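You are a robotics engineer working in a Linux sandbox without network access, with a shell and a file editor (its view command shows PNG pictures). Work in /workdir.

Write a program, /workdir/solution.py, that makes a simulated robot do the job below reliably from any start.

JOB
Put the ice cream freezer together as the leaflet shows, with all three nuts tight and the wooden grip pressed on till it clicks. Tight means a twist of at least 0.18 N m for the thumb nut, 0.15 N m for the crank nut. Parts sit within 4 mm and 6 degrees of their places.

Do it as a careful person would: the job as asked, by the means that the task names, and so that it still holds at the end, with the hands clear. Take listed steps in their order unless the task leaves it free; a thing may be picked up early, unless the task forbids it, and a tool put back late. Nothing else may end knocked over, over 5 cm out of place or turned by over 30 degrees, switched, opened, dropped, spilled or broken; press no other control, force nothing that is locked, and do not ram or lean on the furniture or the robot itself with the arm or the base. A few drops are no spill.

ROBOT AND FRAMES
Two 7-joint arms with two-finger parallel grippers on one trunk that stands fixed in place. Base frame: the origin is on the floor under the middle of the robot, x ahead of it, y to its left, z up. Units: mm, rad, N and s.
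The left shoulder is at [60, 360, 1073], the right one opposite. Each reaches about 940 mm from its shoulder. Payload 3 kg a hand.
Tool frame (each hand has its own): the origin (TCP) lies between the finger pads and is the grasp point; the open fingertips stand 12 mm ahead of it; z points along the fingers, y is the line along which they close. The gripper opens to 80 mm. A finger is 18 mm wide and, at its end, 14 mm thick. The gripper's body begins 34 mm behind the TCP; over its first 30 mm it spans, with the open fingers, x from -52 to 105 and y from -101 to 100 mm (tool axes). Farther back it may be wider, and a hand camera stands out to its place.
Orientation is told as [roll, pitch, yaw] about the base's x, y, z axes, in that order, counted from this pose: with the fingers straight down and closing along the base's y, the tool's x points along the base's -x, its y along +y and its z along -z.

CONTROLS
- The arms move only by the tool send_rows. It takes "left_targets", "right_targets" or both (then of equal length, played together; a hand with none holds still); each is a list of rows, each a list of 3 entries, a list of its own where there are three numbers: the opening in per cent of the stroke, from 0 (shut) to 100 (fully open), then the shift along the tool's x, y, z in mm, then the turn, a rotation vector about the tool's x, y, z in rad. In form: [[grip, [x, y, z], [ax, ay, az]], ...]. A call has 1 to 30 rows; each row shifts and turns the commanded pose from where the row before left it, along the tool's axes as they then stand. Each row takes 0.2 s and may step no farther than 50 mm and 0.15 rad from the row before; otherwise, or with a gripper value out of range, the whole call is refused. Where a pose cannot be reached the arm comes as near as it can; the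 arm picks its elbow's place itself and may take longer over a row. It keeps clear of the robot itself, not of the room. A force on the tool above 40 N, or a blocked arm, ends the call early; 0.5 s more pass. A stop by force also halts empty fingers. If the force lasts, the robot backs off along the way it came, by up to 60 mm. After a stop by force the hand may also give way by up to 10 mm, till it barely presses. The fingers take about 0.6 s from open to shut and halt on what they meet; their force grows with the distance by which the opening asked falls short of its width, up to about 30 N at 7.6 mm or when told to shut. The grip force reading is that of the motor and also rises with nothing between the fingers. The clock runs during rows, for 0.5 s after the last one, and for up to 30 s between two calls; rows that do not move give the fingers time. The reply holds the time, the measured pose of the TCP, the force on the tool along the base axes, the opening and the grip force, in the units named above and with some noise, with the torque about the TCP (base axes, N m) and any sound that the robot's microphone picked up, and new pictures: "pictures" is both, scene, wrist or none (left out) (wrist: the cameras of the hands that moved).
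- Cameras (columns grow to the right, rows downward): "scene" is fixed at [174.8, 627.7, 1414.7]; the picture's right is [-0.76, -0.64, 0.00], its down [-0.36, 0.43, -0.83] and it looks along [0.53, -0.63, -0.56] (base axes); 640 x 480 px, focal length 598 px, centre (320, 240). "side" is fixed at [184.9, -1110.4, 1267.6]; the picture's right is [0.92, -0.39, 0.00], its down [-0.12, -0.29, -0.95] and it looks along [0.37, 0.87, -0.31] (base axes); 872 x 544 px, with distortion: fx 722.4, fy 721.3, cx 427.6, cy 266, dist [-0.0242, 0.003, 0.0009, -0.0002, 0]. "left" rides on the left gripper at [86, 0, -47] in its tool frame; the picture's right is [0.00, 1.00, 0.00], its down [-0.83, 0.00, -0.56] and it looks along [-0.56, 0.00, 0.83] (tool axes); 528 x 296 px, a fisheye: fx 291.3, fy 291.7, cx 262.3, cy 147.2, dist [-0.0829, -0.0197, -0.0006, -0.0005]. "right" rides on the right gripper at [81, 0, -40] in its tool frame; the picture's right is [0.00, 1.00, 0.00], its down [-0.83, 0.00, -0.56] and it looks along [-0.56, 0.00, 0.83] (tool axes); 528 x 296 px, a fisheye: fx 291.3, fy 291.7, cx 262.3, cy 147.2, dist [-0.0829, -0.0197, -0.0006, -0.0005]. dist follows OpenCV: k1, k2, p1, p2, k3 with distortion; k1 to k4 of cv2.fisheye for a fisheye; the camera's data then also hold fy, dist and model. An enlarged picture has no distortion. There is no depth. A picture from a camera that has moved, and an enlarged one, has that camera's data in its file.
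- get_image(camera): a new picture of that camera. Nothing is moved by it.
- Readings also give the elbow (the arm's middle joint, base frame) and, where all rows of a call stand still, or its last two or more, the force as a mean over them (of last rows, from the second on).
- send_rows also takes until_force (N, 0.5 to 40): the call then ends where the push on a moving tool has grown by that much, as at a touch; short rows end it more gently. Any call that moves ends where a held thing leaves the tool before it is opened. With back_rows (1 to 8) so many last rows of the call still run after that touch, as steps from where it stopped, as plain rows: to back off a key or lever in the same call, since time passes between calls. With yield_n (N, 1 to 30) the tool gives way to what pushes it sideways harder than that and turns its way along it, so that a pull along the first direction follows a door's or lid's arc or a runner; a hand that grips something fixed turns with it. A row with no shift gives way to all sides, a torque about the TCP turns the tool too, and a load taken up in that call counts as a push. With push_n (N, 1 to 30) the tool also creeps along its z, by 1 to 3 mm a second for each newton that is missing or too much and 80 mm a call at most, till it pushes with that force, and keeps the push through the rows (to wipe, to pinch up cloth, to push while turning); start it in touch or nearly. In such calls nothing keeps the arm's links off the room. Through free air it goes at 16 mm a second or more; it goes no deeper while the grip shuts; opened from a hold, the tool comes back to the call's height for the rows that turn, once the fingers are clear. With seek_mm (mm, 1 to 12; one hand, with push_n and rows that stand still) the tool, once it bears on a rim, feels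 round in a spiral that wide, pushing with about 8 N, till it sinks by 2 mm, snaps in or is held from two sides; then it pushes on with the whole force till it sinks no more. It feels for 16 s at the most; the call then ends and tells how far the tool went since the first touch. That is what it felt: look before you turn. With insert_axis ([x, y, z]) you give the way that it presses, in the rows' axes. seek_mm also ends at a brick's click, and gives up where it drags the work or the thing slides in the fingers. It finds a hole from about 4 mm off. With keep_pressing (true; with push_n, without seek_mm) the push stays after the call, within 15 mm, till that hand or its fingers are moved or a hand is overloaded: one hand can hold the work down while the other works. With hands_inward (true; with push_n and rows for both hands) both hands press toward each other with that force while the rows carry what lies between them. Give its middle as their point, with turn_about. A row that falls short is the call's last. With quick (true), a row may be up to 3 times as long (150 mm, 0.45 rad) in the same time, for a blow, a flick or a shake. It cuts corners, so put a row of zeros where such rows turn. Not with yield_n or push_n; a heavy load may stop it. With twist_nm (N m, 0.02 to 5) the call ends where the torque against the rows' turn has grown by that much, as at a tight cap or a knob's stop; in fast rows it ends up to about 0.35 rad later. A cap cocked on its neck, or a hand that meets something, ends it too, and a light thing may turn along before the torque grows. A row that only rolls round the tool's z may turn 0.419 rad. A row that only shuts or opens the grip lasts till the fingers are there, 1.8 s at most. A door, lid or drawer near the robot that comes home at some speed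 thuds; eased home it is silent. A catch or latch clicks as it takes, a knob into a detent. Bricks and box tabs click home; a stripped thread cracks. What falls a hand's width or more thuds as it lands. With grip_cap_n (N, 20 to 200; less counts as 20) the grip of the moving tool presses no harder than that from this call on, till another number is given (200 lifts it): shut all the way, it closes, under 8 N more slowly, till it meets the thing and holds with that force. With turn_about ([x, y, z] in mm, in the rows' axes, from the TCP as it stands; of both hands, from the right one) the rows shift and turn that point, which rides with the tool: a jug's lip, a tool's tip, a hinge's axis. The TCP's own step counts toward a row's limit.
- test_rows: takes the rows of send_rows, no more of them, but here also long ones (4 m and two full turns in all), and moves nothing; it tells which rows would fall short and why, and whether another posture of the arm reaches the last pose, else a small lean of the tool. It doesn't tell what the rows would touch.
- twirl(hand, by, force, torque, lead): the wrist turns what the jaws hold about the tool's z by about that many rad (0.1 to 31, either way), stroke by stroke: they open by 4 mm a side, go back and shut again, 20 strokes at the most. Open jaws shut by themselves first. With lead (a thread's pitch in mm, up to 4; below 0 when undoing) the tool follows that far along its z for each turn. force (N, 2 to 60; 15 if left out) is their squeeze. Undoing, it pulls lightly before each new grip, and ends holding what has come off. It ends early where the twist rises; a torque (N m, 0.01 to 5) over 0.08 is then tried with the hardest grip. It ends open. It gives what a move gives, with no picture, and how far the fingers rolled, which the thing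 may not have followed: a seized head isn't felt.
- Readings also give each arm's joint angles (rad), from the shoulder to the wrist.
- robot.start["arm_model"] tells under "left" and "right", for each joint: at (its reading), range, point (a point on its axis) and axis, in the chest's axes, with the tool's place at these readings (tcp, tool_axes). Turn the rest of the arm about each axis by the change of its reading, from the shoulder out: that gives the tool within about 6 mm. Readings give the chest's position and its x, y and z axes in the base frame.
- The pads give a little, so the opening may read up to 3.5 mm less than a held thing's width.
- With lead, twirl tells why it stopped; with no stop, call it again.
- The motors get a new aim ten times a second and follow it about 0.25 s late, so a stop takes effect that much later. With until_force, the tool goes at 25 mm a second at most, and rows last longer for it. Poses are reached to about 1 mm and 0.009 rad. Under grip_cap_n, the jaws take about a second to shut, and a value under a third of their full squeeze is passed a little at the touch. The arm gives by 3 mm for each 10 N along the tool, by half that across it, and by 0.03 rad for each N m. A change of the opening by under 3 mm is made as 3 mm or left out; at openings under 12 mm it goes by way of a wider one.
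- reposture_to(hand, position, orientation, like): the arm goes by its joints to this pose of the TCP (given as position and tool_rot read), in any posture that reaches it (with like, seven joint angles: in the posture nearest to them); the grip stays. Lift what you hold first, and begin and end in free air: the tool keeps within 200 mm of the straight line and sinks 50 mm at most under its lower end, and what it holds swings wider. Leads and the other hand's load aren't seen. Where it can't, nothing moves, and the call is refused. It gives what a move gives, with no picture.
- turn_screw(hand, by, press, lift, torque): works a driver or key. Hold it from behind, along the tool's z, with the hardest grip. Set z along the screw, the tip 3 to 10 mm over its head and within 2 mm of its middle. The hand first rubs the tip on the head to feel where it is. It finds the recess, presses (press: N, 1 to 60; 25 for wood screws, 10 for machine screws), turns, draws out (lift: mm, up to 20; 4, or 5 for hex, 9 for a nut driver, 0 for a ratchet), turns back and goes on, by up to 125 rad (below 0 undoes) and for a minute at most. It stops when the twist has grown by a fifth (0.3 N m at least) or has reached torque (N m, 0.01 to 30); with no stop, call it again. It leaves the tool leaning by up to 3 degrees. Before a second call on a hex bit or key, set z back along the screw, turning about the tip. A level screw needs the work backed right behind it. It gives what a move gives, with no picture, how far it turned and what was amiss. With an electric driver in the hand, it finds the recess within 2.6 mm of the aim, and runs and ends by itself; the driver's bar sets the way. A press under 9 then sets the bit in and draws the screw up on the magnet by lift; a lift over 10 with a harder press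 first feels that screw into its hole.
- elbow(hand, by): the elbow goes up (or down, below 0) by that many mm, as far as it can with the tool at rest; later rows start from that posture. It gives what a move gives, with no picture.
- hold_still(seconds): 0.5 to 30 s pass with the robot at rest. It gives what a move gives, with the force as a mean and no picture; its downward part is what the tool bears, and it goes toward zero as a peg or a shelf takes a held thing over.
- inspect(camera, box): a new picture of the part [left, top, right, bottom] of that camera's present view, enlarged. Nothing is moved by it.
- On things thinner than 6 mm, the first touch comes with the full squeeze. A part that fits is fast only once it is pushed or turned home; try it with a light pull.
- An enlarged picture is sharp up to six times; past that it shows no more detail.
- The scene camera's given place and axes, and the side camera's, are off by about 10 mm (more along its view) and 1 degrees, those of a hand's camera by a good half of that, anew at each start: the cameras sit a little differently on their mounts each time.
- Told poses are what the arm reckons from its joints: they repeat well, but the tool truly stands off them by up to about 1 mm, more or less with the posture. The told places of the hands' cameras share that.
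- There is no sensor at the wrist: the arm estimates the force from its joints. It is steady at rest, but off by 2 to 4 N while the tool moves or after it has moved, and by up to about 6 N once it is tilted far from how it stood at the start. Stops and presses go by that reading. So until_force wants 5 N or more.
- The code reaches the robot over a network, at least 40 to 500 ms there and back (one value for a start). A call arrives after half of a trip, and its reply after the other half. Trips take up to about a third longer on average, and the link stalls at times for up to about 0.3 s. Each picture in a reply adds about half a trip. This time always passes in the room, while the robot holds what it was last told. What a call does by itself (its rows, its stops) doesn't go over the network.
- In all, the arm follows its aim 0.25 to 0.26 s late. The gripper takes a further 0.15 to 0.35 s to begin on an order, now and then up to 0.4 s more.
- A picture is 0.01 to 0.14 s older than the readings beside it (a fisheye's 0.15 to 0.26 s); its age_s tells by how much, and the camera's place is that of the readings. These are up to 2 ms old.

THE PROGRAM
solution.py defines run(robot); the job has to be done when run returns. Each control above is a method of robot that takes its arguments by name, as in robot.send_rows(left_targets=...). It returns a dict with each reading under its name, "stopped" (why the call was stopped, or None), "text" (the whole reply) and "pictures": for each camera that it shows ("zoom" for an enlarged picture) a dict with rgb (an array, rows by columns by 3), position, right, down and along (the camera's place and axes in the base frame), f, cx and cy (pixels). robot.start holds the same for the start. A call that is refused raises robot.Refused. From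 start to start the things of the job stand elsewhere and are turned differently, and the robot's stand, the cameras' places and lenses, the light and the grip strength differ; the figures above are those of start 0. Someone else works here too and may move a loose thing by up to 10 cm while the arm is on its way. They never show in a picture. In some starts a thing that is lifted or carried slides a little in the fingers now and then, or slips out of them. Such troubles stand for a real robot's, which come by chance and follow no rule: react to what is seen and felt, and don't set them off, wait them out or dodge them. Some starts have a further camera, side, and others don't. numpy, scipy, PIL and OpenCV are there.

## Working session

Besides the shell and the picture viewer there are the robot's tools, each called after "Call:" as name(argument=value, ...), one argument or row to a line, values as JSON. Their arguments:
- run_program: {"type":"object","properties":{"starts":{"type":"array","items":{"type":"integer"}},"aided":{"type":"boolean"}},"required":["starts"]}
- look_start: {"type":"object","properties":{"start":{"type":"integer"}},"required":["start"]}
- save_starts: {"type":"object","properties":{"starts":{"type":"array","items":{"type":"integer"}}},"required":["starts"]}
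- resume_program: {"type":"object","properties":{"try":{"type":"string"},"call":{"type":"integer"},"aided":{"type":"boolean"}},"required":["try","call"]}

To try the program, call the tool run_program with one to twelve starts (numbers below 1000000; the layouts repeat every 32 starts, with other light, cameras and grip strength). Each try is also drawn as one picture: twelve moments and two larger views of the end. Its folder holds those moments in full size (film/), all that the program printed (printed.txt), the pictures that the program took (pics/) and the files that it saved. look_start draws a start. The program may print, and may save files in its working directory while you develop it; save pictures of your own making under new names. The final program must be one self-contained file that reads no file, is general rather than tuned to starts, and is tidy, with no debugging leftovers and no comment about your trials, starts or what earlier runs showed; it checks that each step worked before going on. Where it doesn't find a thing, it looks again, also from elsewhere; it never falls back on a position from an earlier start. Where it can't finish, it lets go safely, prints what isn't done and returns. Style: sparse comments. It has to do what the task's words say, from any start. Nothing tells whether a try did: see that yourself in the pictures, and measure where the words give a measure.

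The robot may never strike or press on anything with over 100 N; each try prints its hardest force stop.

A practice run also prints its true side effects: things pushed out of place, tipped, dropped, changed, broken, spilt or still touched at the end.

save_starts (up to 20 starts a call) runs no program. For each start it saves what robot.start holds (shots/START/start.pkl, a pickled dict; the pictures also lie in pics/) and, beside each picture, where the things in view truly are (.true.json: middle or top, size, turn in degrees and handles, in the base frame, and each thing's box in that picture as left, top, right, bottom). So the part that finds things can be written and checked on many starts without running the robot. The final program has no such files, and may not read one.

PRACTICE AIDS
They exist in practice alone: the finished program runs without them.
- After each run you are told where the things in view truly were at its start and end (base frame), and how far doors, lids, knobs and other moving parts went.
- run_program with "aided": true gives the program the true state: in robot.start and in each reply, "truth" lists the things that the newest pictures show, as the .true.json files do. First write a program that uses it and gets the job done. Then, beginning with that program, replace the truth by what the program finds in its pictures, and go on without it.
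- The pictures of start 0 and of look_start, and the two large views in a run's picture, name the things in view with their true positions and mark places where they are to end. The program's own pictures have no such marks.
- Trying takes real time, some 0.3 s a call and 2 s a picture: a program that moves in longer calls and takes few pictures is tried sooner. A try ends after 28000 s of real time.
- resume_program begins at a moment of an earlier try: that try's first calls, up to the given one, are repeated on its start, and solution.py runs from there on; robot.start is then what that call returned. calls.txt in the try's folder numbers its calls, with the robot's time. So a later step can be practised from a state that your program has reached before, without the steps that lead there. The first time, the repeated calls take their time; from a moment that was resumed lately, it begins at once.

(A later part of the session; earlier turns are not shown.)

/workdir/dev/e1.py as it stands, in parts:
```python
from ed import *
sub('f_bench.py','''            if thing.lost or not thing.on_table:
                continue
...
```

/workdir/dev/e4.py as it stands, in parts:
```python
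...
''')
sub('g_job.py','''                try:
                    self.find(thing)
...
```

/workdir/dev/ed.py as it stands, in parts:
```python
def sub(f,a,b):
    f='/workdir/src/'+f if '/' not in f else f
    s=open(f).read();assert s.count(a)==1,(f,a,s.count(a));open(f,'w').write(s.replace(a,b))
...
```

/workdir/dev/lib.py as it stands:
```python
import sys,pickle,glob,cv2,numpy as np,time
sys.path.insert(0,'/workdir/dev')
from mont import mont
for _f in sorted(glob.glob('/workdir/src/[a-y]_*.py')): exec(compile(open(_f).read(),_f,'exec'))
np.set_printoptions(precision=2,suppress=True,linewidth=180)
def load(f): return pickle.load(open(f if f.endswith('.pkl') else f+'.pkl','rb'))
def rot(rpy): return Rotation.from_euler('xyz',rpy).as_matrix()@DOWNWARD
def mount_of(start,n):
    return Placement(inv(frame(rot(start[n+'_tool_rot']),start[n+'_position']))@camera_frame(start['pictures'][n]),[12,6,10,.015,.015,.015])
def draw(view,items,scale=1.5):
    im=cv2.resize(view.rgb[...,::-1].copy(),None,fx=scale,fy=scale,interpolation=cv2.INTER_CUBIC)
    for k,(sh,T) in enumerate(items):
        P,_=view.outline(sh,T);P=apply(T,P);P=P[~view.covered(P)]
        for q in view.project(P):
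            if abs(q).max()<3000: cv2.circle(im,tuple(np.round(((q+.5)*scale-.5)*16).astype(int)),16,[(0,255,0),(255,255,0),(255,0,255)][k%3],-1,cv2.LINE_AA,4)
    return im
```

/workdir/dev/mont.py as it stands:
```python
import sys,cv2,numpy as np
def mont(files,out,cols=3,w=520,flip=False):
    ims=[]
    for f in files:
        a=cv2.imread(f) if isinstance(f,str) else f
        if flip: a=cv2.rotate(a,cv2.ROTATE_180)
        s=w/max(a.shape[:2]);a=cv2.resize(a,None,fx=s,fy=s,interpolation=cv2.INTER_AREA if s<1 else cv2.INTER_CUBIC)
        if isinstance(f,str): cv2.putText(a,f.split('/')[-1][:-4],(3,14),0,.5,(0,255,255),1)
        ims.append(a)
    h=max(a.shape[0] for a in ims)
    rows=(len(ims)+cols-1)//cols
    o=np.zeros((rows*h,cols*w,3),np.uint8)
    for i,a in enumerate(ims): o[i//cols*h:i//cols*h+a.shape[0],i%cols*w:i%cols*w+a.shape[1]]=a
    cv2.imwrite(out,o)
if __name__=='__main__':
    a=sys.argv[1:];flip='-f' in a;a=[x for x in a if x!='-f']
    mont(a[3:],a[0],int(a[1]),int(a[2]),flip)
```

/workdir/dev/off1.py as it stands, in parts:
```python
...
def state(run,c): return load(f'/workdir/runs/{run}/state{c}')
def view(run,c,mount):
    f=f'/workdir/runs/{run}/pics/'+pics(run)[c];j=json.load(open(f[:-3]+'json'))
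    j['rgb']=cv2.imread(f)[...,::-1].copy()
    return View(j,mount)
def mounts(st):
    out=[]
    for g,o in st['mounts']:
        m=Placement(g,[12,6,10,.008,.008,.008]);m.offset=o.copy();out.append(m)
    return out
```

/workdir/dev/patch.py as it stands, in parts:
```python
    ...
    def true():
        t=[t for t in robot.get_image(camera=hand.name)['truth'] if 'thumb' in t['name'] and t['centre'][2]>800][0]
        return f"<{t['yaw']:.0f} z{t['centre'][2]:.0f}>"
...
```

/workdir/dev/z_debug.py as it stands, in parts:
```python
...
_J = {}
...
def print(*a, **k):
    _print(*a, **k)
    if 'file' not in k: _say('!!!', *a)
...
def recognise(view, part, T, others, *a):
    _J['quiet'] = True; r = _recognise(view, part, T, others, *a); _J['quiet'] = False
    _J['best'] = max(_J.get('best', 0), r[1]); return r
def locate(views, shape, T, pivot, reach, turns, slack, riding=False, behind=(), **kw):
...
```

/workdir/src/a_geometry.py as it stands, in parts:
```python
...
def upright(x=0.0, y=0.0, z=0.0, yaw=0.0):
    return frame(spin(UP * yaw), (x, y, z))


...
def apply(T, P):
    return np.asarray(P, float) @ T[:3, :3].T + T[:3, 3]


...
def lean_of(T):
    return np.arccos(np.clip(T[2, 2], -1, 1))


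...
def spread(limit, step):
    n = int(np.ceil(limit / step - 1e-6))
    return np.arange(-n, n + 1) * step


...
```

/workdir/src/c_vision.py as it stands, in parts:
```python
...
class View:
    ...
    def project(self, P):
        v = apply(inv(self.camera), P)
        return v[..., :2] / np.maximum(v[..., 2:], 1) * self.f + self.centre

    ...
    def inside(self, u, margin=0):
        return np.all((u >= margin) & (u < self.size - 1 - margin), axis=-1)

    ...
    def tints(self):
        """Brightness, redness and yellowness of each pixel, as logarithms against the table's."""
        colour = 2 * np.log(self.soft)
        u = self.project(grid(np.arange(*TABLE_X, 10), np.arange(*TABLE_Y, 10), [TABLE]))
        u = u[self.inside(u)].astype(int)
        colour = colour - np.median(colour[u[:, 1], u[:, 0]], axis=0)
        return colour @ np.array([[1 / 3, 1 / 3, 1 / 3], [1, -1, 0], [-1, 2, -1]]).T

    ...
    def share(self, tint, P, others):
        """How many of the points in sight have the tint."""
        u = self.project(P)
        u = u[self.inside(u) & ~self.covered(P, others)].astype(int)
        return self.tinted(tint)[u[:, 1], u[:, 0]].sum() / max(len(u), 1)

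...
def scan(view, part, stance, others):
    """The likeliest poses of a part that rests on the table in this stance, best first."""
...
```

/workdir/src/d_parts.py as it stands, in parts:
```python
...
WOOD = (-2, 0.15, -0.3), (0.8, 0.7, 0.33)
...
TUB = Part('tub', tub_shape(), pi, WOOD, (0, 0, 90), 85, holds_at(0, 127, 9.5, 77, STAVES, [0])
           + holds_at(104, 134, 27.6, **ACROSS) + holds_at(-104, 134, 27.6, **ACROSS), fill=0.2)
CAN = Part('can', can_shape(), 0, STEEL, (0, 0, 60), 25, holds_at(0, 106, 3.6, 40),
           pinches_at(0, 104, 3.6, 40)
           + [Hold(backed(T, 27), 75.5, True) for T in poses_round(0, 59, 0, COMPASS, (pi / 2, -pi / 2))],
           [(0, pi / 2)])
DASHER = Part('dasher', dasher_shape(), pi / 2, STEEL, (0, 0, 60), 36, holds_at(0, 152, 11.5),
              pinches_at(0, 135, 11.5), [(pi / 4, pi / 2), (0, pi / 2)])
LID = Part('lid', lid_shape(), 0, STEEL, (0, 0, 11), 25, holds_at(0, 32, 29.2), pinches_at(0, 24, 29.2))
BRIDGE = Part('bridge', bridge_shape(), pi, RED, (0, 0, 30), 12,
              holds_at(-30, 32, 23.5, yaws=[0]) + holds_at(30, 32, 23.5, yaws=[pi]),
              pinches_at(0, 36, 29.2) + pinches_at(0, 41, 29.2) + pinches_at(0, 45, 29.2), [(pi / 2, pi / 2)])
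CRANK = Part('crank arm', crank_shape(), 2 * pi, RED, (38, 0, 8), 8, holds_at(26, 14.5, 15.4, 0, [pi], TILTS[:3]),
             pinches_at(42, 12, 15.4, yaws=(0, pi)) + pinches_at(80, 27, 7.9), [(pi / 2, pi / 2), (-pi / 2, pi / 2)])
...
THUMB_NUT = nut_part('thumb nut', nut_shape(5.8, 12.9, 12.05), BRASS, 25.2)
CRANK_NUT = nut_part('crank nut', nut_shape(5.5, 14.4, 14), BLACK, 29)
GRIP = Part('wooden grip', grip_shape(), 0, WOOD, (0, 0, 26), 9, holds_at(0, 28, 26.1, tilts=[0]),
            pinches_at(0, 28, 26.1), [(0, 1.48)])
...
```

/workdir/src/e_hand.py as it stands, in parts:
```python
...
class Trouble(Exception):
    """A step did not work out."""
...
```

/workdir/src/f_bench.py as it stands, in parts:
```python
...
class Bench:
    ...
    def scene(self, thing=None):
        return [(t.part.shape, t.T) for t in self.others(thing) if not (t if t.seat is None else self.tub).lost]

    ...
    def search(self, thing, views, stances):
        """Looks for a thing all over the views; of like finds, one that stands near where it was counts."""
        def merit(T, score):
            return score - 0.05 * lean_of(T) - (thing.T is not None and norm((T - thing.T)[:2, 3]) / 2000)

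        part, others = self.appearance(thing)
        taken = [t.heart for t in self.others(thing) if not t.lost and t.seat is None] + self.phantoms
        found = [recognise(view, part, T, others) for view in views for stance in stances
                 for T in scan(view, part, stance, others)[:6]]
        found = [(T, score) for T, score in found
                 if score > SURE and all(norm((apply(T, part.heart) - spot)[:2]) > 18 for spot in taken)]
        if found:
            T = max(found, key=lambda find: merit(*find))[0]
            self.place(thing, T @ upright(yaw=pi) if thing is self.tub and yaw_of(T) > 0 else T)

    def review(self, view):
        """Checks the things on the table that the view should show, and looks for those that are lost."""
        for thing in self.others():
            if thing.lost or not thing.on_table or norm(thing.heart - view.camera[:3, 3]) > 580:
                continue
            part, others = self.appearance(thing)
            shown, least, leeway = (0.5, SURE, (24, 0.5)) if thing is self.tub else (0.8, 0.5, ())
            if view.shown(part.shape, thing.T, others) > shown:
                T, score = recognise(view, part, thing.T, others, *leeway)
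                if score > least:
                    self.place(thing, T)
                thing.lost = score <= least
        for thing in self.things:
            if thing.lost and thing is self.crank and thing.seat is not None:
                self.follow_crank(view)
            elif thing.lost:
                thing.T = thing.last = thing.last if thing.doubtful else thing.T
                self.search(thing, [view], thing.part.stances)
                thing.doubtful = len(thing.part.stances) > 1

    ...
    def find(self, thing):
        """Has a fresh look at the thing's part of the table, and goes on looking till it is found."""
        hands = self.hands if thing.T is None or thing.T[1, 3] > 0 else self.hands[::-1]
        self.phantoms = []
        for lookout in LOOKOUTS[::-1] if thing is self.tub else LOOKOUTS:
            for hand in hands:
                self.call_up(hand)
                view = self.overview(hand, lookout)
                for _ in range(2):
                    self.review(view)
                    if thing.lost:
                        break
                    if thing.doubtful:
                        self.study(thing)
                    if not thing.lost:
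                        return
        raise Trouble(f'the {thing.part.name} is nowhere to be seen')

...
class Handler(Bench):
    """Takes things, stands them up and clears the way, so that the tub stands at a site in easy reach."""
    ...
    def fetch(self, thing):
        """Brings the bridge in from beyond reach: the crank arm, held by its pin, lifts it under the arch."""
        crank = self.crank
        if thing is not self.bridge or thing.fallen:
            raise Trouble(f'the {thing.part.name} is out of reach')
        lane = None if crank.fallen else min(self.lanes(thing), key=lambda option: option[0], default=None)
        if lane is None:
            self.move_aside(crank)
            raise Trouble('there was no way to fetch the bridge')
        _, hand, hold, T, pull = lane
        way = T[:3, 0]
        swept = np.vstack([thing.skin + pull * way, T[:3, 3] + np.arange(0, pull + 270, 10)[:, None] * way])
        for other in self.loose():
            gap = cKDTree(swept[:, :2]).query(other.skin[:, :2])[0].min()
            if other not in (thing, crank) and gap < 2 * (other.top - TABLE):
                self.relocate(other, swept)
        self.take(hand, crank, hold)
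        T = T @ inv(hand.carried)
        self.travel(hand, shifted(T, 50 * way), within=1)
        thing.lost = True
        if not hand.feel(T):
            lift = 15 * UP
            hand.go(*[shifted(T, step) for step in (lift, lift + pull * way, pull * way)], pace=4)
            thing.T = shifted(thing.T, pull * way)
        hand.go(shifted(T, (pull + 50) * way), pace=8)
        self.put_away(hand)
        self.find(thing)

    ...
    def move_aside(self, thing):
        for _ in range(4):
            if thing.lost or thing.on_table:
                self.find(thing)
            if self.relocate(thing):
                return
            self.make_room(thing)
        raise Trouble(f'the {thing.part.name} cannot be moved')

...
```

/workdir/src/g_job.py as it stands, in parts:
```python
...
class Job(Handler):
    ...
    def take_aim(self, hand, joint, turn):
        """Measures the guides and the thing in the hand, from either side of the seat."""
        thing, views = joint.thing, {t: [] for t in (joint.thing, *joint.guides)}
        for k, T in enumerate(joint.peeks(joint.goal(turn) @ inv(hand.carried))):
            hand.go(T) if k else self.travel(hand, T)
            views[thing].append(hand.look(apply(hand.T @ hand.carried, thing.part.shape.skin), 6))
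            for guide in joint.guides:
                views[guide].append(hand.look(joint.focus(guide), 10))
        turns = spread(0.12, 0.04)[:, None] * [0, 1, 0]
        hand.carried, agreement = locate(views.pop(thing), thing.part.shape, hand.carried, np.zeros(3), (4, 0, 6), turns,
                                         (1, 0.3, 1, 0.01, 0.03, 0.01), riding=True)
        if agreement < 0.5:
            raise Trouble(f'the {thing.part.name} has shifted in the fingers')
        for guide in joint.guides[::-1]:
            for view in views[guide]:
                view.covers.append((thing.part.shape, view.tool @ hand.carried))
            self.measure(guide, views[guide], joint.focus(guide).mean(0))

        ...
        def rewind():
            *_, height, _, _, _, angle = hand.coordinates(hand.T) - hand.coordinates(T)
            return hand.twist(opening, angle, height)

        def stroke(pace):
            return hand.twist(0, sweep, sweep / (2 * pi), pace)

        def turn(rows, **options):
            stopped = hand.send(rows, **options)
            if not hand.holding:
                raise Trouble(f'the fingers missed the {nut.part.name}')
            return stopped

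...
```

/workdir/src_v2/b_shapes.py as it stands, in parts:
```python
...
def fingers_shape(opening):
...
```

```bash
cd /workdir/dev; cat build.py z_debug.py ed.py fake.py xb.py x1.py patch.py; head -c 3000 ../runs/037_start72/printed.txt; ls ../runs/037_start72 | head -30
```

```text
"""build.py [final] | [resume RUN CALL FIRST LAST] ; extra patch in dev/patch.py if 'patch' given"""
import glob,sys
a=sys.argv[1:];s=''.join(open(f).read() for f in sorted(glob.glob('/workdir/src/[a-y]_*.py')))
if 'final' not in a:
    s+=open('/workdir/dev/z_debug.py').read()
    s+='RESUME = '+(repr((open(f'/workdir/runs/{a[1]}/state{a[2]}.pkl','rb').read(),int(a[3]),int(a[4]))) if a and a[0]=='resume' else 'None')+'\n'
    if 'patch' in a: s+=open('/workdir/dev/patch.py').read()
compile(s,'solution.py','exec');open('/workdir/solution.py','w').write(s);print(len(s.split('\n')),'lines')


# ================================================================ debug hooks
import pickle, time, traceback
np.set_printoptions(precision=2, suppress=True, linewidth=200)
_J = {}
_LOG = None
_print = print
def print(*a, **k):
    _print(*a, **k)
    if 'file' not in k: _say('!!!', *a)
def _p(T): return f'[{T[0,3]:.1f} {T[1,3]:.1f} {T[2,3]:.1f} y{np.degrees(yaw_of(T)):.1f} l{np.degrees(lean_of(T)):.1f}]'
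def _t(T): return _p(T @ frame(DOWNWARD))
def _say(*a):
    j = _J.get('j'); print(f"{j.link.readings['clock']:.0f} c{_J.get('n',0)}" if j else '', *a, file=_LOG, flush=True)
def _wrap(cls, name, before=None, after=None):
    f = getattr(cls, name)
    def g(self, *a, **k):
        if before: before(self, *a, **k)
        r = f(self, *a, **k)
        if after: after(self, r, *a, **k)
        return r
    setattr(cls, name, g)
def _call(self, r, control, **k):
    _J['n'] = _J.get('n', 0) + 1
    if r.get('heard'): _say('   HEARD', r['heard'])
    if r.get('stopped') and 'until_force' not in k and 'twist_nm' not in k and control != 'twirl': _say('   STOP', r['stopped'][:150])
    if control != 'inspect':
        x = [l[:300] for l in r['text'].split('\n') if not l.startswith(('left_','right_','chest','clock','stopped in row','heard','stops so far')) and l.strip() and 'joints allow' not in l]
        if x: _say('   TEXT', x)
_wrap(Link, 'call', after=_call)
_wrap(Job, 'attempt', lambda s, name, step: (_J.update(j=s), _say('=====', name, time.strftime('%H:%M:%S'), round(time.process_time())), _snap(s)))
def _snap(s):
    st = dict(things=[(t.T, t.seat, t.lost) for t in s.things], site=s.site, mounts=[(h.mount.guess, h.mount.offset) for h in s.hands], jaws=[h.jaws for h in s.hands], lens=[{k: v for k, v in h.lens.items() if k != 'rgb'} for h in s.hands])
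    pickle.dump(st, open(f"state{_J.get('n',0)}.pkl", 'wb'))
_wrap(Bench, 'get_bearings', after=lambda s, r: [_say(h.name, h.mount.offset * [1,1,1,100,100,100]) for h in s.hands])
_wrap(Bench, 'search', lambda s, *a: _J.pop('best', 0), after=lambda s, r, t, v, st: _say('search', t.part.name, 'LOST' if t.lost else _p(t.T), round(_J.pop('best', 0), 2)))
_wrap(Handler, 'take', lambda s, h, t, o: _say('take', h.name, t.part.name, _p(t.T), 'tool', _t(t.T @ o.T)), lambda s, r, h, t, o: _say('  held', h.reading('opening'), h.reading('contact_force'), _p(o.T @ h.carried)))
_wrap(Handler, 'set_down', after=lambda s, r, h, p: _say('set down', _p(p)))
_wrap(Bench, 'study', after=lambda s, r, t: _say('studied', t.part.name, 'LOST' if t.lost else _p(t.T)))
_wrap(Handler, 'fetch', lambda s, t: _say('fetch', _p(t.T)), lambda s, r, t: _say('fetched', _p(t.T)))
_wrap(Handler, 'make_room', lambda s, t: _say('make room', t.part.name))
_wrap(Handler, 'drag_tub', after=lambda s, r, p: _say('dragged', r, 'site', _p(s.site), 'tub', _p(s.tub.T)))
_wrap(Job, 'take_aim', after=lambda s, r, h, j, turn: _say('  in hand', _p(h.hold.T @ h.carried), 'goals', *[_p(j.goal(turn, g)) for g in j.guides]))
_wrap(Hand, 'feel', lambda s, T, *a: _J.update(f0=s.reading('contact_force')), lambda s, r, T, *a: _say('  feel', 'TOUCH' if r else 'free', _t(s.T), 'off', s.T[:3, 3] - T[:3, 3], 'F', s.reading('contact_force') - _J['f0'], 'o', s.reading('opening')))
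_wrap(Hand, 'raise_elbow', lambda s: _say('  elbow', s.name, s.reading('elbow'), s.reading('joint angles')[[0, 2]]) if abs(s.reading('joint angles')[2]) > 0.6 else 0)
def _emax(self, r, control, **k):
    for n in ('left', 'right'):
        if n + '_elbow' in r: _J['e' + n] = max(_J.get('e' + n, 0), abs(r[n + '_elbow'][1]))
    if 'twist_nm' in k: _J['tw'] = _J.get('tw', '') + ('S' if r.get('stopped') else '.')
_wrap(Link, 'call', after=_emax)
_wrap(Job, 'tighten', after=lambda s, r, *a: _say('  tightened', _J.pop('tw', ''), 'elbows', _J.get('eleft'), _J.get('eright')))
_wrap(Bench, 'find', after=lambda s, r, t: _say('  tub at', _p(t.T)) if t is s.tub else 0)
_wrap(Hand, 'bears', after=lambda s, r, t: _say('  bears', t, r, _t(s.T)))
_wrap(Job, 'confirm', after=lambda s, r, j: _say('  confirmed', (j.thing.T - j.goal(0))[:3, 3], _p(j.thing.T)))
_wrap(Job, 'press_grip', after=lambda s, r: _say('  pressed', s.link.heard))
_locate, _recognise = locate, recognise
def recognise(view, part, T, others, *a):
    _J['quiet'] = True; r = _recognise(view, part, T, others, *a); _J['quiet'] = False
    _J['best'] = max(_J.get('best', 0), r[1]); return r
def locate(views, shape, T, pivot, reach, turns, slack, riding=False, behind=(), **kw):
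    r = _locate(views, shape, T, pivot, reach, turns, slack, riding, behind, **kw)
    if not _J.get('quiet'):
        name = ([t.part.name for t in _J['j'].things if t.part.shape is shape] + ['assembly'])[0]; k = _J['k'] = _J.get('k', 0) + 1
        d = apply(r[0] @ inv(T), pivot) - pivot
        _say(f"  fit{k} {name}{' (held)' if riding else ''} agree {r[1]:.2f} shift", d, 'turn', np.degrees(turn_of((r[0] @ inv(T))[:3, :3])))
        ims = []
        for v in views:
            W = (v.tool if riding else np.eye(4)) @ r[0]; im = v.rgb[..., ::-1].copy()
            P = apply(W, v.outline(shape, W)[0]); P = P[~v.covered(P, behind)]
            for q in v.project(P):
                if abs(q).max() < 3000: cv2.circle(im, tuple(np.round(q * 16).astype(int)), 14, (0, 255, 0), -1, cv2.LINE_AA, 4)
            ims.append(im)
        cv2.imwrite(f'fit{k:03d}.jpg', np.hstack(ims))
        if SAVE: pickle.dump(dict(name=name, T=T, pivot=pivot, reach=reach, turns=turns, slack=slack, riding=riding, result=r, behind=[([t.part.name for t in _J['j'].things if t.part.shape is s][0], G) for s, G in behind],
            views=[dict(png=cv2.imencode('.jpg', v.rgb, [1, 97])[1], f=v.f, centre=v.centre, tool=v.tool, mount=v.mount.T, opening=v.opening, load=v.covers[1][1] if len(v.covers) > 1 else None) for v in views], held=[h.load.part.name for h in _J['j'].hands if h.load]), open(f'fit{k:03d}.pkl', 'wb'))
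    return r
_wrap(Hand, 'view', after=lambda s, r, box: setattr(r, 'opening', s.reading('opening')))
SAVE = False
def run(robot):
    global _LOG
    _LOG = open('log.txt', 'w'); _J['t0'] = time.time()
    try:
        if RESUME:
            st = pickle.loads(RESUME[0]); robot.start['pictures'] = {n: dict(l, rgb=np.zeros((296, 528, 3))) for n, l in zip(('left', 'right'), st['lens'])}
            for k, v in robot.hold_still(seconds=0.5).items():
                if k != 'pictures': robot.start[k] = v
        j = Job(robot)
        if RESUME:
            for t, (T, seat, lost) in zip(j.things, st['things']): t.T, t.seat, t.lost = T, seat, lost
            for h, (g, o), jaws in zip(j.hands, st['mounts'], st['jaws']): h.mount = Placement(g, h.mount.slack); h.mount.offset = o; h.jaws = jaws
            j.site = st['site']; steps = list(j.steps())[RESUME[1]:RESUME[2]]; j.steps = lambda: steps
        j.work(); _say('END')
    except Exception:
        print(traceback.format_exc()[-600:])
def sub(f,a,b):
    f='/workdir/src/'+f if '/' not in f else f
    s=open(f).read();assert s.count(a)==1,(f,a,s.count(a));open(f,'w').write(s.replace(a,b))
def cut(f,a,b,new=''):
    f='/workdir/src/'+f if '/' not in f else f
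    s=open(f).read();assert s.count(a)==1,(f,a,s.count(a));i=s.index(a);j=s.index(b,i+1) if b else len(s);open(f,'w').write(s[:i]+new+s[j:])
"""Kinematic harness: fake.py first last step [drop] [move]"""
exec(open('/workdir/dev/lib.py').read())
import json,random
NAMES={'tub':'freezer tub','can':'cream can','lid':'can lid'}
def truth(k):
    t={}
    for f in glob.glob(f'/workdir/shots/{k}/pics/*.true.json'):
        for x in json.load(open(f))['things']: t[(x['name'],round(x['centre'][0]),round(x['centre'][1]))]=x
    return list(t.values())
class Fake:
    class Refused(Exception): pass
    def __init__(s,k):
        s.start=load(f'/workdir/shots/{k}/start.pkl'); s.T={n:frame(rot(s.start[n+'_tool_rot']),s.start[n+'_position']) for n in('left','right')}
        s.open={'left':80,'right':80}; s.rows=0; s.hits=Counter(); s.carry=0
    def reply(s,stop=None):
        d={'stopped':stop}
        for n,T in s.T.items():
            d[n+'_position']=T[:3,3].copy(); d[n+'_tool_rot']=Rotation.from_matrix(T[:3,:3]@DOWNWARD).as_euler('xyz'); d[n+'_opening']=s.open[n]; d[n+'_contact_force']=[0,0,getattr(s,'f',0)]
        return d
    def send_rows(s,left_targets=None,right_targets=None,until_force=None,twist_nm=None):
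        n,rows=('left',left_targets) if left_targets else ('right',right_targets); j=s.job; h=getattr(j,n)
        assert len(rows)<=30
        for g,v,w in rows:
            assert norm(v)<=50 and (norm(w)<=.15 or norm(w[:2])<1e-6 and abs(w[2])<.419) and 0<=g<=100,(g,v,w)
            G=s.T[n]@frame(spin(w),v); s.rows+=1
            if until_force and h.load and apply(G@h.carried,h.load.part.shape.skin)[:,2].min()<TABLE-.5: return s.reply('touch')
            s.T[n]=G
            s.open[n]=g*.8 if g>0 else (h.hold.width if h.hold and not s.__dict__.get('slipped') else 0)
            if h.strain(G)==np.inf:
                st=norm(h.wrist(G)-h.shoulder); tw=abs(h.coordinates(G)[6]-h.easy_yaw(G))
                if st>719 or tw>2.8: s.hits[f'{s.step}: reach {"stretch" if st>719 else "twist"}']+=1
            if 'tighten' in s.step or 'press' in s.step or 'setting' in s.step: continue
            for t in j.others():
                if h.load is j.tub and t.seat is not None: continue
                if h.clearance(G,s.open[n],t.skin)<.7 and t is not s.target: s.hits[f'{s.step}: hand-{t.part.name}']+=1
                if h.load and not until_force and norm((t.heart-G[:3,3])[:2])<300 and cKDTree(t.skin).query(apply(G@h.carried,h.load.part.shape.skin))[0].min()<1.5 and not s.inserting: s.hits[f'{s.step}: {h.load.part.name}-{t.part.name}']+=1
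            if h.load and h.load is not j.tub:
                s.carry+=1
                if s.drop and not s.inserting and G[2,3]>TABLE+150 and s.step.startswith('mounting') and h.load is j.things[s.drop[0]]:
                    s.pending[h.load]=s.dropped(h.load); s.drop=None; s.open[n]=0; s.slipped=True; return s.reply('left the tool')
        s.f=getattr(s,'f',0)+(10 if 'press' in s.step else 0)
        return s.reply('twist' if twist_nm else None)
    def dropped(s,t):
        j=s.job;r=s.rng
        while True:
            st=r.choice(t.part.stances) if r.random()<.7 else t.part.stances[0]
            a=np.arctan2(*(t.T-j.tub.T)[1::-1,3])+r.gauss(0,.6); d=r.uniform(88,130) if r.random()<.6 else r.uniform(130,300)
            T=upright(*(j.tub.T[:2,3]+d*np.array([np.cos(a),np.sin(a)])),TABLE,r.uniform(-pi,pi))@st; S=apply(T,t.part.shape.skin)
            if S[:,0].min()>540 and cKDTree(j.obstacles(t)).query(S)[0].min()>4 and norm(S[:,:2]-j.tub.T[:2,3],axis=1).min()>76:
                s.log.append(f'DROP {t.part.name} lean{np.degrees(lean_of(T)):.0f} d{d:.0f} at {T[:2,3].round()}'); return T
    def hold_still(s,seconds): return s.reply()
    def twirl(s,**k): return s.reply('the twist at the wrist rose to the torque asked for')
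class Dummy:
    covers=[]; tool=np.eye(4)
Hand.look=lambda *a:Dummy(); Hand.view=lambda *a:Dummy()
def locate(views,shape,T,*a,**k): return T,1.
def best_stance(views,part,spot,others): return [t for t in R.job.things if t.part is part and norm(t.heart-spot)<1][0].T,1.
class J(Job):
    def get_bearings(s):
        for h in s.hands: h.go(tool_pose((h.T[0,3],-h.side*230,1080)))
        ts=truth(R.k)
        for t in s.things:
            x=[x for x in ts if x['name']==NAMES.get(t.part.name,t.part.name)][0]; ts.remove(x)
            T=upright(*x['centre'][:2],TABLE,np.radians(x['yaw']))
            s.place(t,T@upright(-39) if t is s.crank else T)
        if 'move' in sys.argv:
            for t in R.rng.sample(s.things[1:],3):
                for _ in range(200):
                    a=R.rng.uniform(-pi,pi); T=shifted(t.T,R.rng.uniform(40,100)*np.array([np.cos(a),np.sin(a),0])); S=apply(T,t.part.shape.skin)
                    if S[:,0].min()>550 and t.heart[0]+T[0,3]-t.T[0,3]<940 and cKDTree(s.obstacles(t)[:,:2]).query(S[:,:2])[0].min()>12 and norm(S[:,:2]-s.tub.T[:2,3],axis=1).min()>90: t.T=T;break
    def review(s,view):
        R.slipped=False;R.looks+=1
        for t in s.things:
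            if t in R.pending: t.T=R.pending.pop(t); t.lost=True
            if t.lost:
                if t is not s.tub:
                    l=lean_of(t.T)
                    if .01<l<.5: t.T=upright(*t.T[:2,3],TABLE,yaw_of(t.T))
                    elif 1.6<l<2:
                        ax=np.cross(t.T[:3,2],UP); G=frame(spin(ax/norm(ax)*(l-pi/2))@t.T[:3,:3]); 
                        t.T=upright(*t.T[:2,3],TABLE,np.arctan2(G[1,2],G[0,2]))@t.part.stances[1]
                    t.doubtful=len(t.part.stances)>1
                t.lost=False
    def attempt(s,name,step): R.step=name; return super().attempt(name,step)
    def take(s,h,t,o):
        R.target=t; T=t.T@o.T; h.hold=o
        if not R.mounting: R.log.append(f'{h.name[0]}:{t.part.name}'+(f'({np.degrees(pi-lean_of(T)):.0f})' if lean_of(T)<3.1 else '')+('[ear]' if t is s.tub and o.width>20 else ''))
        R.mounting=False; super().take(h,t,o)
    def prepare(s,j): r=super().prepare(j); R.mounting=True; return r
    def set_down(s,h,p):
        z=[];go=h.go;h.go=lambda *P,**k:(z.append(max(T[2,3] for T in P)-h.T[2,3]),go(*P,**k));t=h.load;d=norm(apply(p,t.part.heart)[:2]-t.heart[:2]); super().set_down(h,p);del h.go
        R.log[-1]+=f' up{z[0]:.0f} d{d:.0f}'+(f' lean{np.degrees(lean_of(p)):.0f} tilt{np.degrees(pi-lean_of(p@h.hold.T)):.0f}' if lean_of(p)>.01 or h.hold.pinch else '')
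    def insert(s,*a):
        R.inserting=True; r=super().insert(*a); R.inserting=False; return r
_p=print
def print(*a,**k): R.log.append('!'+' '.join(map(str,a))[:110])
if __name__=='__main__':
  for k in range(*map(int,sys.argv[1:4])):
    R=Fake(k%32); R.k=k%32; R.rng=random.Random(k); R.log=[]; R.pending={}; R.mounting=R.inserting=False; R.target=None; R.looks=0; R.step=''
    R.drop=[R.rng.choice([1,3,4,4,5,5,6,6,7,8,9,9])] if 'drop' in sys.argv else None
    t0=time.process_time(); j=R.job=J(R); j.work()
    _p(k,'%.0fs'%(time.process_time()-t0),'rows',R.rows,'carry',R.carry,'; '.join(l for l in R.log if 'slipped out' not in l),dict(R.hits) or '',flush=True)
"""xb.py FILE : build src + experiment file as solution.py"""
import glob,sys
s=''.join(open(f).read() for f in sorted(glob.glob('/workdir/src/[a-y]_*.py')))
s+='''
np.set_printoptions(precision=2, suppress=True, linewidth=200)
def hands(robot):
    for n in ('left','right'):
        robot.start.setdefault('pictures',{})[n]=robot.get_image(camera=n)['pictures'][n]
    for k,v in robot.hold_still(seconds=0.5).items():
        if k!='pictures': robot.start[k]=v
    link=Link(robot); L,R=Hand(link,'left'),Hand(link,'right')
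    return link,L,R
def truth(robot,tag,names,cam='left'):
    T=robot.get_image(camera=cam)['truth']
    print(tag,*[f"| {t['name'][:9]} {t['centre']} y{t['yaw']} t{t['tilt']} {t['foot_top_z']}" for t in T if t['name'] in names and t['centre'][2]>800])
'''
s+=open(sys.argv[1]).read()
compile(s,'s','exec');open('/workdir/solution.py','w').write(s)
def run(robot):
    link,hand,fork=hands(robot)
    T=tool_pose((670.66,50.25,951.56),np.radians(-78.7)); opening=38; hand.jaws=38; fork.jaws=29
    def rel():
        t={t['name']:t for t in robot.get_image(camera='left')['truth']}
        return wrap(t['crank nut']['yaw']-t['crank arm']['yaw'],360)
    def to(off):
        hand.jaws=opening; hand.send(hand.rows([np.eye(4)]))
        G=T@upright(yaw=off); a=yaw_of(inv(hand.T)@G); n=1+int(abs(a)/0.4)
        hand.send(hand.rows([upright(yaw=a/n)]*n)); hand.send(hand.rows([inv(hand.T)@G]))
    def stroke(shift=0,tilt=0,dz=0,back=0,n=16,cap=20):
        to(0); hand.jaws=0
        w=np.tile([1,1,-1,-1],8)[:n]*1.0; w=np.convolve(w,[.5,.5])[:n]; w[-1]=0
        P=[np.eye(4)]+[upright(yaw=0.08*(k+1)+back*w[k])@frame(spin([tilt*w[k],0,0]),(0,shift*w[k],dz*w[k])) for k in range(n)]
        link.call('send_rows',left_targets=hand.rows([np.eye(4)]+[inv(a)@b for a,b in zip(P,P[1:])]),grip_cap_n=cap)
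        return f"{rel():.0f}(g{hand.reading('grip_force'):.0f})"
    def reset():
        a=np.radians(-25-rel())+0.12
        to(1.6); hand.jaws=0; n=1+int(abs(a)/0.15)
        link.call('send_rows',left_targets=hand.rows([np.eye(4)]+[upright(yaw=-a/n)]*n),grip_cap_n=200)
        return rel()
    fork.grip(0)
    print('plain',stroke(),stroke(),stroke(),flush=True)
    for name,kw in (('tilt.08',dict(tilt=0.08)),('shift2',dict(shift=2)),('dz2',dict(dz=2)),('back',dict(back=0.065))):
        r=reset() if rel()<-50 else rel()
        print(name,'from',r,stroke(**kw),stroke(**kw),flush=True)

def _screw(self, hand, fork, nut, yaw, sweep, twist):
    robot=self.link.robot
    def true():
        t=[t for t in robot.get_image(camera=hand.name)['truth'] if 'thumb' in t['name'] and t['centre'][2]>800][0]
        return f"<{t['yaw']:.0f} z{t['centre'][2]:.0f}>"
    def rewind():
        *_, height, _, _, _, angle = hand.coordinates(hand.T) - hand.coordinates(T)
        return hand.twist(opening, angle, height)
    hand.hold = nut.part.holds[0]
    hand.jaws = opening = hand.hold.width + 9
    self.regard(hand, nut, yaw, rise=6)
    T = tool_pose(nut.T[:3, 3] + 14.5 * UP, yaw + sweep / 2)
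    hand.go(shifted(T, UP * 24), within=0.5); hand.feel(T); hand.go(T, within=0.6)
    out=[true()]
    for k in range(13):
        hand.send(rewind() + hand.twist(0, sweep, sweep/2/pi, 0.4)); out.append(true())
    _print(*out)
    for k in range(8):
        hand.send(rewind()); m0=hand.reading('moment')[2]; hand.grip(0); out=[]
        for i in range(11):
            hand.send(hand.rows([upright(z=0.03,yaw=0.2)]+[np.eye(4)]*2)); out.append(f"{hand.reading('moment')[2]-m0:.2f}")
        _print(*out, true(), hand.reading('grip_force'), self.link.heard)
    for k in range(2):
        hand.grip(opening); m0=hand.reading('moment')[2]; hand.grip(0); out=[]
        for i in range(11):
            hand.send(hand.rows([upright(z=-0.03,yaw=-0.2)]+[np.eye(4)]*2)); out.append(f"{hand.reading('moment')[2]-m0:.2f}")
        _print('back',*out, true())
        hand.send(hand.twist(opening,2.2,0))
    hand.grip(opening); hand.go(shifted(hand.T, UP * 50), pace=15)
    raise SystemError('done')
Job.screw=_screw
_att=Job.attempt
def _once(self,name,step):
    _J.update(j=self); step(); return True
Job.attempt=_once
While drawing the tub within reach: the wooden grip is out of reach.
While drawing the tub within reach: the wooden grip is out of reach.
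While drawing the tub within reach: the wooden grip is out of reach.
While drawing the tub within reach: the wooden grip is out of reach.
While drawing the tub within reach: the wooden grip is out of reach.
While drawing the tub within reach: the wooden grip is out of reach.
While drawing the tub within reach: the wooden grip is out of reach.
While drawing the tub within reach: the wooden grip is out of reach.
Not done: drawing the tub within reach, mounting the can, mounting the dasher, mounting the lid, mounting the bridge, mounting the thumb nut, tightening the thumb nut, mounting the thumb nut, tightening the thumb nut, mounting the crank arm, mounting the crank nut, tightening the crank nut, mounting the wooden grip, pressing the wooden grip on, setting the crank as shown
calls.txt
film
film.png
fit001.jpg
fit002.jpg
log.txt
pics
printed.txt
solution.py
state0.pkl
state29.pkl
```

```bash
cd /workdir; head -50 runs/037_start72/log.txt | cut -c1-200; cat dev/off1.py; ls runs/037_start72/pics | head -40
```

```text
0 c0 ===== finding the parts 01:20:08 1
11 c12 search tub [786.3 17.4 740.0 y-101.3 l0.0] 0.88
60 c29 search bridge [946.0 -266.7 740.0 y-52.7 l0.0] 0.87
60 c29 search lid [817.5 404.1 740.0 y0.0 l0.0] 0.91
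60 c29 search can [851.4 236.7 740.0 y-3.5 l0.0] 0.87
60 c29 search crank arm [712.4 -157.5 740.0 y-116.1 l0.0] 0.95
60 c29 search thumb nut [577.9 -206.5 740.0 y0.0 l0.0] 1.0
60 c29 search thumb nut [581.4 -84.3 740.0 y0.0 l0.0] 0.94
60 c29 search dasher [617.2 235.7 740.0 y11.0 l0.0] 0.97
60 c29 search wooden grip [981.8 -24.5 740.0 y-0.0 l0.0] 0.82
60 c29 search crank nut [702.3 -290.0 740.0 y-0.0 l0.0] 1.0
60 c29 left [ 7.24 -2.28 -6.05 -0.02  0.74 -0.14]
60 c29 right [-0.79  3.45 -6.31  0.71 -0.94 -0.63]
60 c29 ===== drawing the tub within reach 01:25:57 61
100 c33 fetch [981.8 -24.5 740.0 y-0.0 l0.0]
100 c33 !!! While drawing the tub within reach: the wooden grip is out of reach.
114 c41   tub at [786.5 18.2 740.3 y-101.5 l0.0]
124 c45 fetch [981.8 -24.5 740.0 y-0.0 l0.0]
124 c45 !!! While drawing the tub within reach: the wooden grip is out of reach.
137 c53   tub at [786.7 18.0 740.3 y-101.5 l0.0]
147 c57 fetch [981.8 -24.5 740.0 y-0.0 l0.0]
147 c57 !!! While drawing the tub within reach: the wooden grip is out of reach.
160 c65   tub at [786.7 18.2 740.3 y-101.5 l0.0]
170 c69 fetch [981.8 -24.5 740.0 y-0.0 l0.0]
170 c69 !!! While drawing the tub within reach: the wooden grip is out of reach.
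183 c77   tub at [786.4 18.3 740.2 y-101.5 l0.0]
193 c81 fetch [981.8 -24.5 740.0 y-0.0 l0.0]
193 c81 !!! While drawing the tub within reach: the wooden grip is out of reach.
206 c89   tub at [786.8 18.2 740.2 y-101.5 l0.0]
216 c93 fetch [981.8 -24.5 740.0 y-0.0 l0.0]
216 c93 !!! While drawing the tub within reach: the wooden grip is out of reach.
229 c101   tub at [786.6 18.3 740.2 y-101.5 l0.1]
239 c105 take right bridge [945.6 -266.4 740.2 y-52.8 l0.0] tool [941.9 -266.8 790.0 y7.2 l37.5]
249 c108   fit1 bridge agree 0.92 shift [-2.05  0.98 -0.26] turn [ 0.01 -0.03  0.05]
252 c111   fit2 bridge agree 0.89 shift [ 0.04  0.22 -0.13] turn [ 0.02 -0.06 -0.02]
255 c113   feel free [940.3 -266.3 789.4 y7.2 l37.4] off [ 0.4  -0.64 -0.21] F [ 0.8 -1.9  1.9] o 44.9
258 c115   held 29.6 [-1.1  1.2  2.7] [-0.0 -0.2 -0.1 y-0.0 l0.3]
264 c117   feel TOUCH [787.8 -296.7 789.9 y-52.8 l37.9] off [0.07 0.32 6.05] F [ 0.  -0.6  2. ] o 29.6
266 c119 set down [790.0 -300.0 740.0 y-112.8 l0.0]
274 c122 fetch [981.8 -24.5 740.0 y-0.0 l0.0]
274 c122 !!! While drawing the tub within reach: the wooden grip is out of reach.
287 c130   tub at [786.9 18.4 740.3 y-101.5 l0.1]
297 c134 fetch [981.8 -24.5 740.0 y-0.0 l0.0]
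297 c134 !!! While drawing the tub within reach: the wooden grip is out of reach.
297 c134 !!! Not done: drawing the tub within reach, mounting the can, mounting the dasher, mounting the lid, mounting the bridge, mounting the thumb nut, tightening the thumb nut, mounting the thumb 
305 c139 END
exec(open('/workdir/dev/lib.py').read())
import json,os
def pics(run):
    names=sorted([f for f in os.listdir(f'/workdir/runs/{run}/pics') if f.endswith('zoom.png')],key=lambda f:int(f.split('_')[0]))
    calls=[int(l.split()[0]) for l in open(f'/workdir/runs/{run}/calls.txt') if l.split()[-1]=='inspect']
    return dict(zip(calls,names))
def state(run,c): return load(f'/workdir/runs/{run}/state{c}')
def view(run,c,mount):
    f=f'/workdir/runs/{run}/pics/'+pics(run)[c];j=json.load(open(f[:-3]+'json'))
    j['rgb']=cv2.imread(f)[...,::-1].copy()
    return View(j,mount)
def mounts(st):
    out=[]
    for g,o in st['mounts']:
        m=Placement(g,[12,6,10,.008,.008,.008]);m.offset=o.copy();out.append(m)
    return out
000_left.json
000_left.png
000_right.json
000_right.png
000_scene.json
000_scene.png
000_side.json
000_side.png
001_zoom.json
001_zoom.png
002_zoom.json
002_zoom.png
008_zoom.json
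008_zoom.png
009_zoom.json
009_zoom.png
013_zoom.json
013_zoom.png
014_zoom.json
014_zoom.png
019_zoom.json
019_zoom.png
024_zoom.json
024_zoom.png
031_zoom.json
031_zoom.png
036_zoom.json
036_zoom.png
041_zoom.json
041_zoom.png
051_zoom.json
051_zoom.png
056_zoom.json
056_zoom.png
066_zoom.json
066_zoom.png
071_zoom.json
071_zoom.png
080_zoom.json
080_zoom.png
```

```bash
cd /workdir; python3 -c "
import cv2,numpy as np
ims=[cv2.imread('runs/037_start72/pics/%03d_zoom.png'%k) for k in (8,13)]
print([i.shape for i in ims])
cv2.imwrite('dev/m.jpg',np.hstack(ims))
"; sed -n 1,32p runs/037_start72/calls.txt; python3 - <<E
import json,glob
for f in glob.glob('/workdir/shots/8/pics/*scene.true.json'):
    for t in json.load(open(f))['things']: print(t['name'],t['centre'],t.get('yaw'),t.get('size'))
E
```

```text
[(528, 528, 3), (528, 528, 3)]
1 0.1 s inspect
2 0.2 s inspect
3 1.5 s send_rows
4 2.5 s send_rows
5 4.2 s send_rows
6 5.3 s hold_still
7 5.3 s inspect
8 5.5 s inspect
9 9.7 s send_rows
10 10.7 s hold_still
11 10.8 s inspect
12 10.9 s inspect
13 24.8 s send_rows
14 26.8 s send_rows
15 27.9 s hold_still
16 27.9 s inspect
17 34.6 s send_rows
18 35.9 s send_rows
19 37.0 s hold_still
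20 37.0 s inspect
21 43.9 s send_rows
22 45.7 s send_rows
23 49.6 s send_rows
24 50.7 s hold_still
25 50.8 s inspect
26 57.4 s send_rows
27 58.8 s send_rows
28 59.8 s hold_still
29 59.9 s inspect
30 96.5 s send_rows
31 99.1 s send_rows
32 100.1 s hold_still
freezer tub [787.0, 17.0, 820.0] -102.0 [234.0, 168.0, 161.0]
cream can [851.0, 235.0, 799.0] -101.0 [82.0, 82.0, 118.0]
dasher [618.0, 235.0, 831.0] -79.0 [72.0, 72.0, 182.0]
can lid [818.0, 403.0, 754.0] -70.0 [90.0, 90.0, 28.0]
bridge [944.0, -265.0, 761.0] -53.0 [232.0, 30.0, 42.0]
crank arm [694.0, -192.0, 759.0] -116.0 [106.0, 27.0, 38.0]
thumb nut [581.0, -85.0, 748.0] -5.0 [26.0, 26.0, 16.0]
thumb nut [577.0, -206.0, 748.0] 34.0 [26.0, 26.0, 16.0]
crank nut [701.0, -290.0, 748.0] -1.0 [30.0, 30.0, 16.0]
wooden grip [635.0, -283.0, 762.0] -23.0 [27.0, 27.0, 44.0]
```

View /workdir/dev/m.jpg

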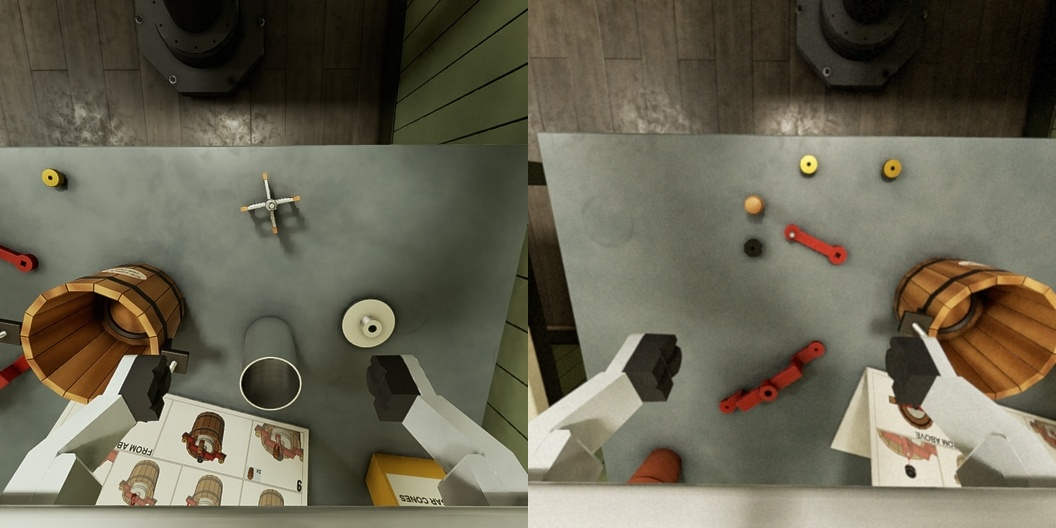

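```bash
cd /workdir/dev; cat lib.py; cat > t72.py <<'E'
exec(open('/workdir/dev/off1.py').read())
run='037_start72'
st=state(run,'29.pkl'); M=mounts(st)
names=['tub','bridge','lid','can','crank','n1','n2','dasher','grip','cn']
parts=(TUB, BRIDGE, LID, CAN, CRANK, THUMB_NUT, THUMB_NUT, DASHER, GRIP, CRANK_NUT)
others=[(p.shape,t[0]) for p,t in zip(parts,st['things']) if p not in (GRIP,CRANK_NUT)]
for c,m in ((7,M[0]),(11,M[1])):
    v=view(run,c,m); v.covers.append((fingers_shape(80)[0],v.tool))
    for T in scan(v,GRIP,GRIP.stances[0],others)[:6]:
        T,s=recognise(v,GRIP,T,others); print(c,T[:2,3].round(),round(s,2))
    T=upright(635,-283,740)
    body = apply(T, GRIP.heart + 0.85 * (GRIP.shape.skin - GRIP.heart))
    u=v.project(body); 
    if v.inside(u).all():
        u=u.astype(int); t=v.tints[u[:,1],u[:,0]]; print(np.percentile(t,[10,30,50,70,90],axis=0).round(2), v.share(WOOD,body,others), recognise(v,GRIP,T,others)[1])
E
python3 t72.py
```

```text
import sys,pickle,glob,cv2,numpy as np,time
sys.path.insert(0,'/workdir/dev')
from mont import mont
for _f in sorted(glob.glob('/workdir/src/[a-y]_*.py')): exec(compile(open(_f).read(),_f,'exec'))
np.set_printoptions(precision=2,suppress=True,linewidth=180)
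def load(f): return pickle.load(open(f if f.endswith('.pkl') else f+'.pkl','rb'))
def rot(rpy): return Rotation.from_euler('xyz',rpy).as_matrix()@DOWNWARD
def mount_of(start,n):
    return Placement(inv(frame(rot(start[n+'_tool_rot']),start[n+'_position']))@camera_frame(start['pictures'][n]),[12,6,10,.015,.015,.015])
def draw(view,items,scale=1.5):
    im=cv2.resize(view.rgb[...,::-1].copy(),None,fx=scale,fy=scale,interpolation=cv2.INTER_CUBIC)
    for k,(sh,T) in enumerate(items):
        P,_=view.outline(sh,T);P=apply(T,P);P=P[~view.covered(P)]
        for q in view.project(P):
            if abs(q).max()<3000: cv2.circle(im,tuple(np.round(((q+.5)*scale-.5)*16).astype(int)),16,[(0,255,0),(255,255,0),(255,0,255)][k%3],-1,cv2.LINE_AA,4)
    return im
7 [849.  20.] 0.0
7 [794.   6.] 0.0
7 [1014.  113.] 0.0
7 [847.  -6.] 0.0
7 [989. 121.] 0.59
7 [767. -17.] 0.0
11 [ 637. -289.] 0.7
11 [1007.    4.] 0.0
11 [1007.    3.] 0.0
11 [982. -24.] 0.82
11 [849.  39.] 0.0
11 [784.  35.] 0.0
[[-0.38  0.16  0.05]
 [-0.13  0.18  0.1 ]
 [-0.01  0.21  0.13]
 [ 0.15  0.3   0.15]
 [ 0.27  0.34  0.19]] 0.9623655913978495 0.7012987012987013
```

```bash
cd /workdir/dev; python3 - <<'E'
from ed import *
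sub('f_bench.py','''        """Looks for a thing all over the views; of like finds, one that stands near where it was counts."""
        def merit(T, score):
            return score - 0.05 * lean_of(T) - (thing.T is not None and norm((T - thing.T)[:2, 3]) / 2000)
''','''        """Looks for a thing all over the views; of like finds, one in reach and near where it was counts."""
        def merit(T, score):
            astray = 0 if thing.T is None else norm((T - thing.T)[:2, 3])
            return score - 0.05 * lean_of(T) - astray / 2000 - max(0, T[0, 3] - 880) / 400
''')
sub('f_bench.py','''thing.doubtful = len(thing.part.stances) > 1''','''thing.doubtful = thing is not self.tub''')
sub('f_bench.py','''        if thing is not self.bridge or thing.fallen:
            raise Trouble(f'the {thing.part.name} is out of reach')
''','''        if thing is not self.bridge or thing.fallen:
            thing.doubtful = True
            raise Trouble(f'the {thing.part.name} seems to be out of reach')
''')
sub('g_job.py','''        for _ in range(2):
            turn(rewind() + stroke(0.12))''','''        for _ in range(4):
            turn(rewind() + stroke(0.12))''')
sub('g_job.py','''        turns = spread(0.12, 0.04)[:, None] * [0, 1, 0]
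        hand.carried, agreement = locate(views.pop(thing), thing.part.shape, hand.carried, np.zeros(3), (4, 0, 6), turns,
                                         (1, 0.3, 1, 0.01, 0.03, 0.01), riding=True)
''','''        turns = spread(0.12, 0.04)[:, None] * [0, 1, 0]
        hand.carried, agreement = locate(views.pop(thing), thing.part.shape, hand.carried, np.zeros(3), (4, 0, 6),
                                         turns, (1, 0.3, 1, 0.01, 0.03, 0.01), riding=True)
''')
E
cat > patch.py <<'E'

_far = Handler.beyond_reach
def _beyond(self, thing):
    if thing is self.bridge and not _J.get('fetched'):
        _J['fetched'] = True
        return True
    return _far(self, thing)
Handler.beyond_reach = _beyond
E
python3 build.py resume 037_start72 29 1 2 patch; python3 - <<E
import json,glob,collections
d=collections.defaultdict(list)
for k in range(32):
  seen=set()
  for f in glob.glob(f'/workdir/shots/{k}/pics/*.true.json'):
    for t in json.load(open(f))['things']:
        key=(t['name'],tuple(t['centre']))
        if key not in seen: seen.add(key); d[t['name']].append((t['centre'][0],t['centre'][1],k))
for n,v in d.items(): print(n,min(v),max(v),min(x[1] for x in v),max(x[1] for x in v))
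E
```

```text
1870 lines
freezer tub (737.0, 16.0, 30) (831.0, 17.0, 29) -1.0 36.0
cream can (782.0, 227.0, 13) (930.0, 228.0, 20) 155.0 279.0
dasher (607.0, 152.0, 15) (807.0, 279.0, 28) 105.0 290.0
can lid (620.0, 371.0, 15) (846.0, 379.0, 27) 336.0 417.0
bridge (799.0, -265.0, 0) (947.0, -247.0, 14) -304.0 -201.0
crank arm (681.0, -242.0, 25) (808.0, -165.0, 27) -261.0 -165.0
thumb nut (575.0, -121.0, 3) (759.0, -190.0, 25) -302.0 -32.0
crank nut (574.0, -271.0, 5) (715.0, -169.0, 14) -357.0 -169.0
wooden grip (596.0, -260.0, 19) (830.0, -384.0, 20) -390.0 -213.0
```

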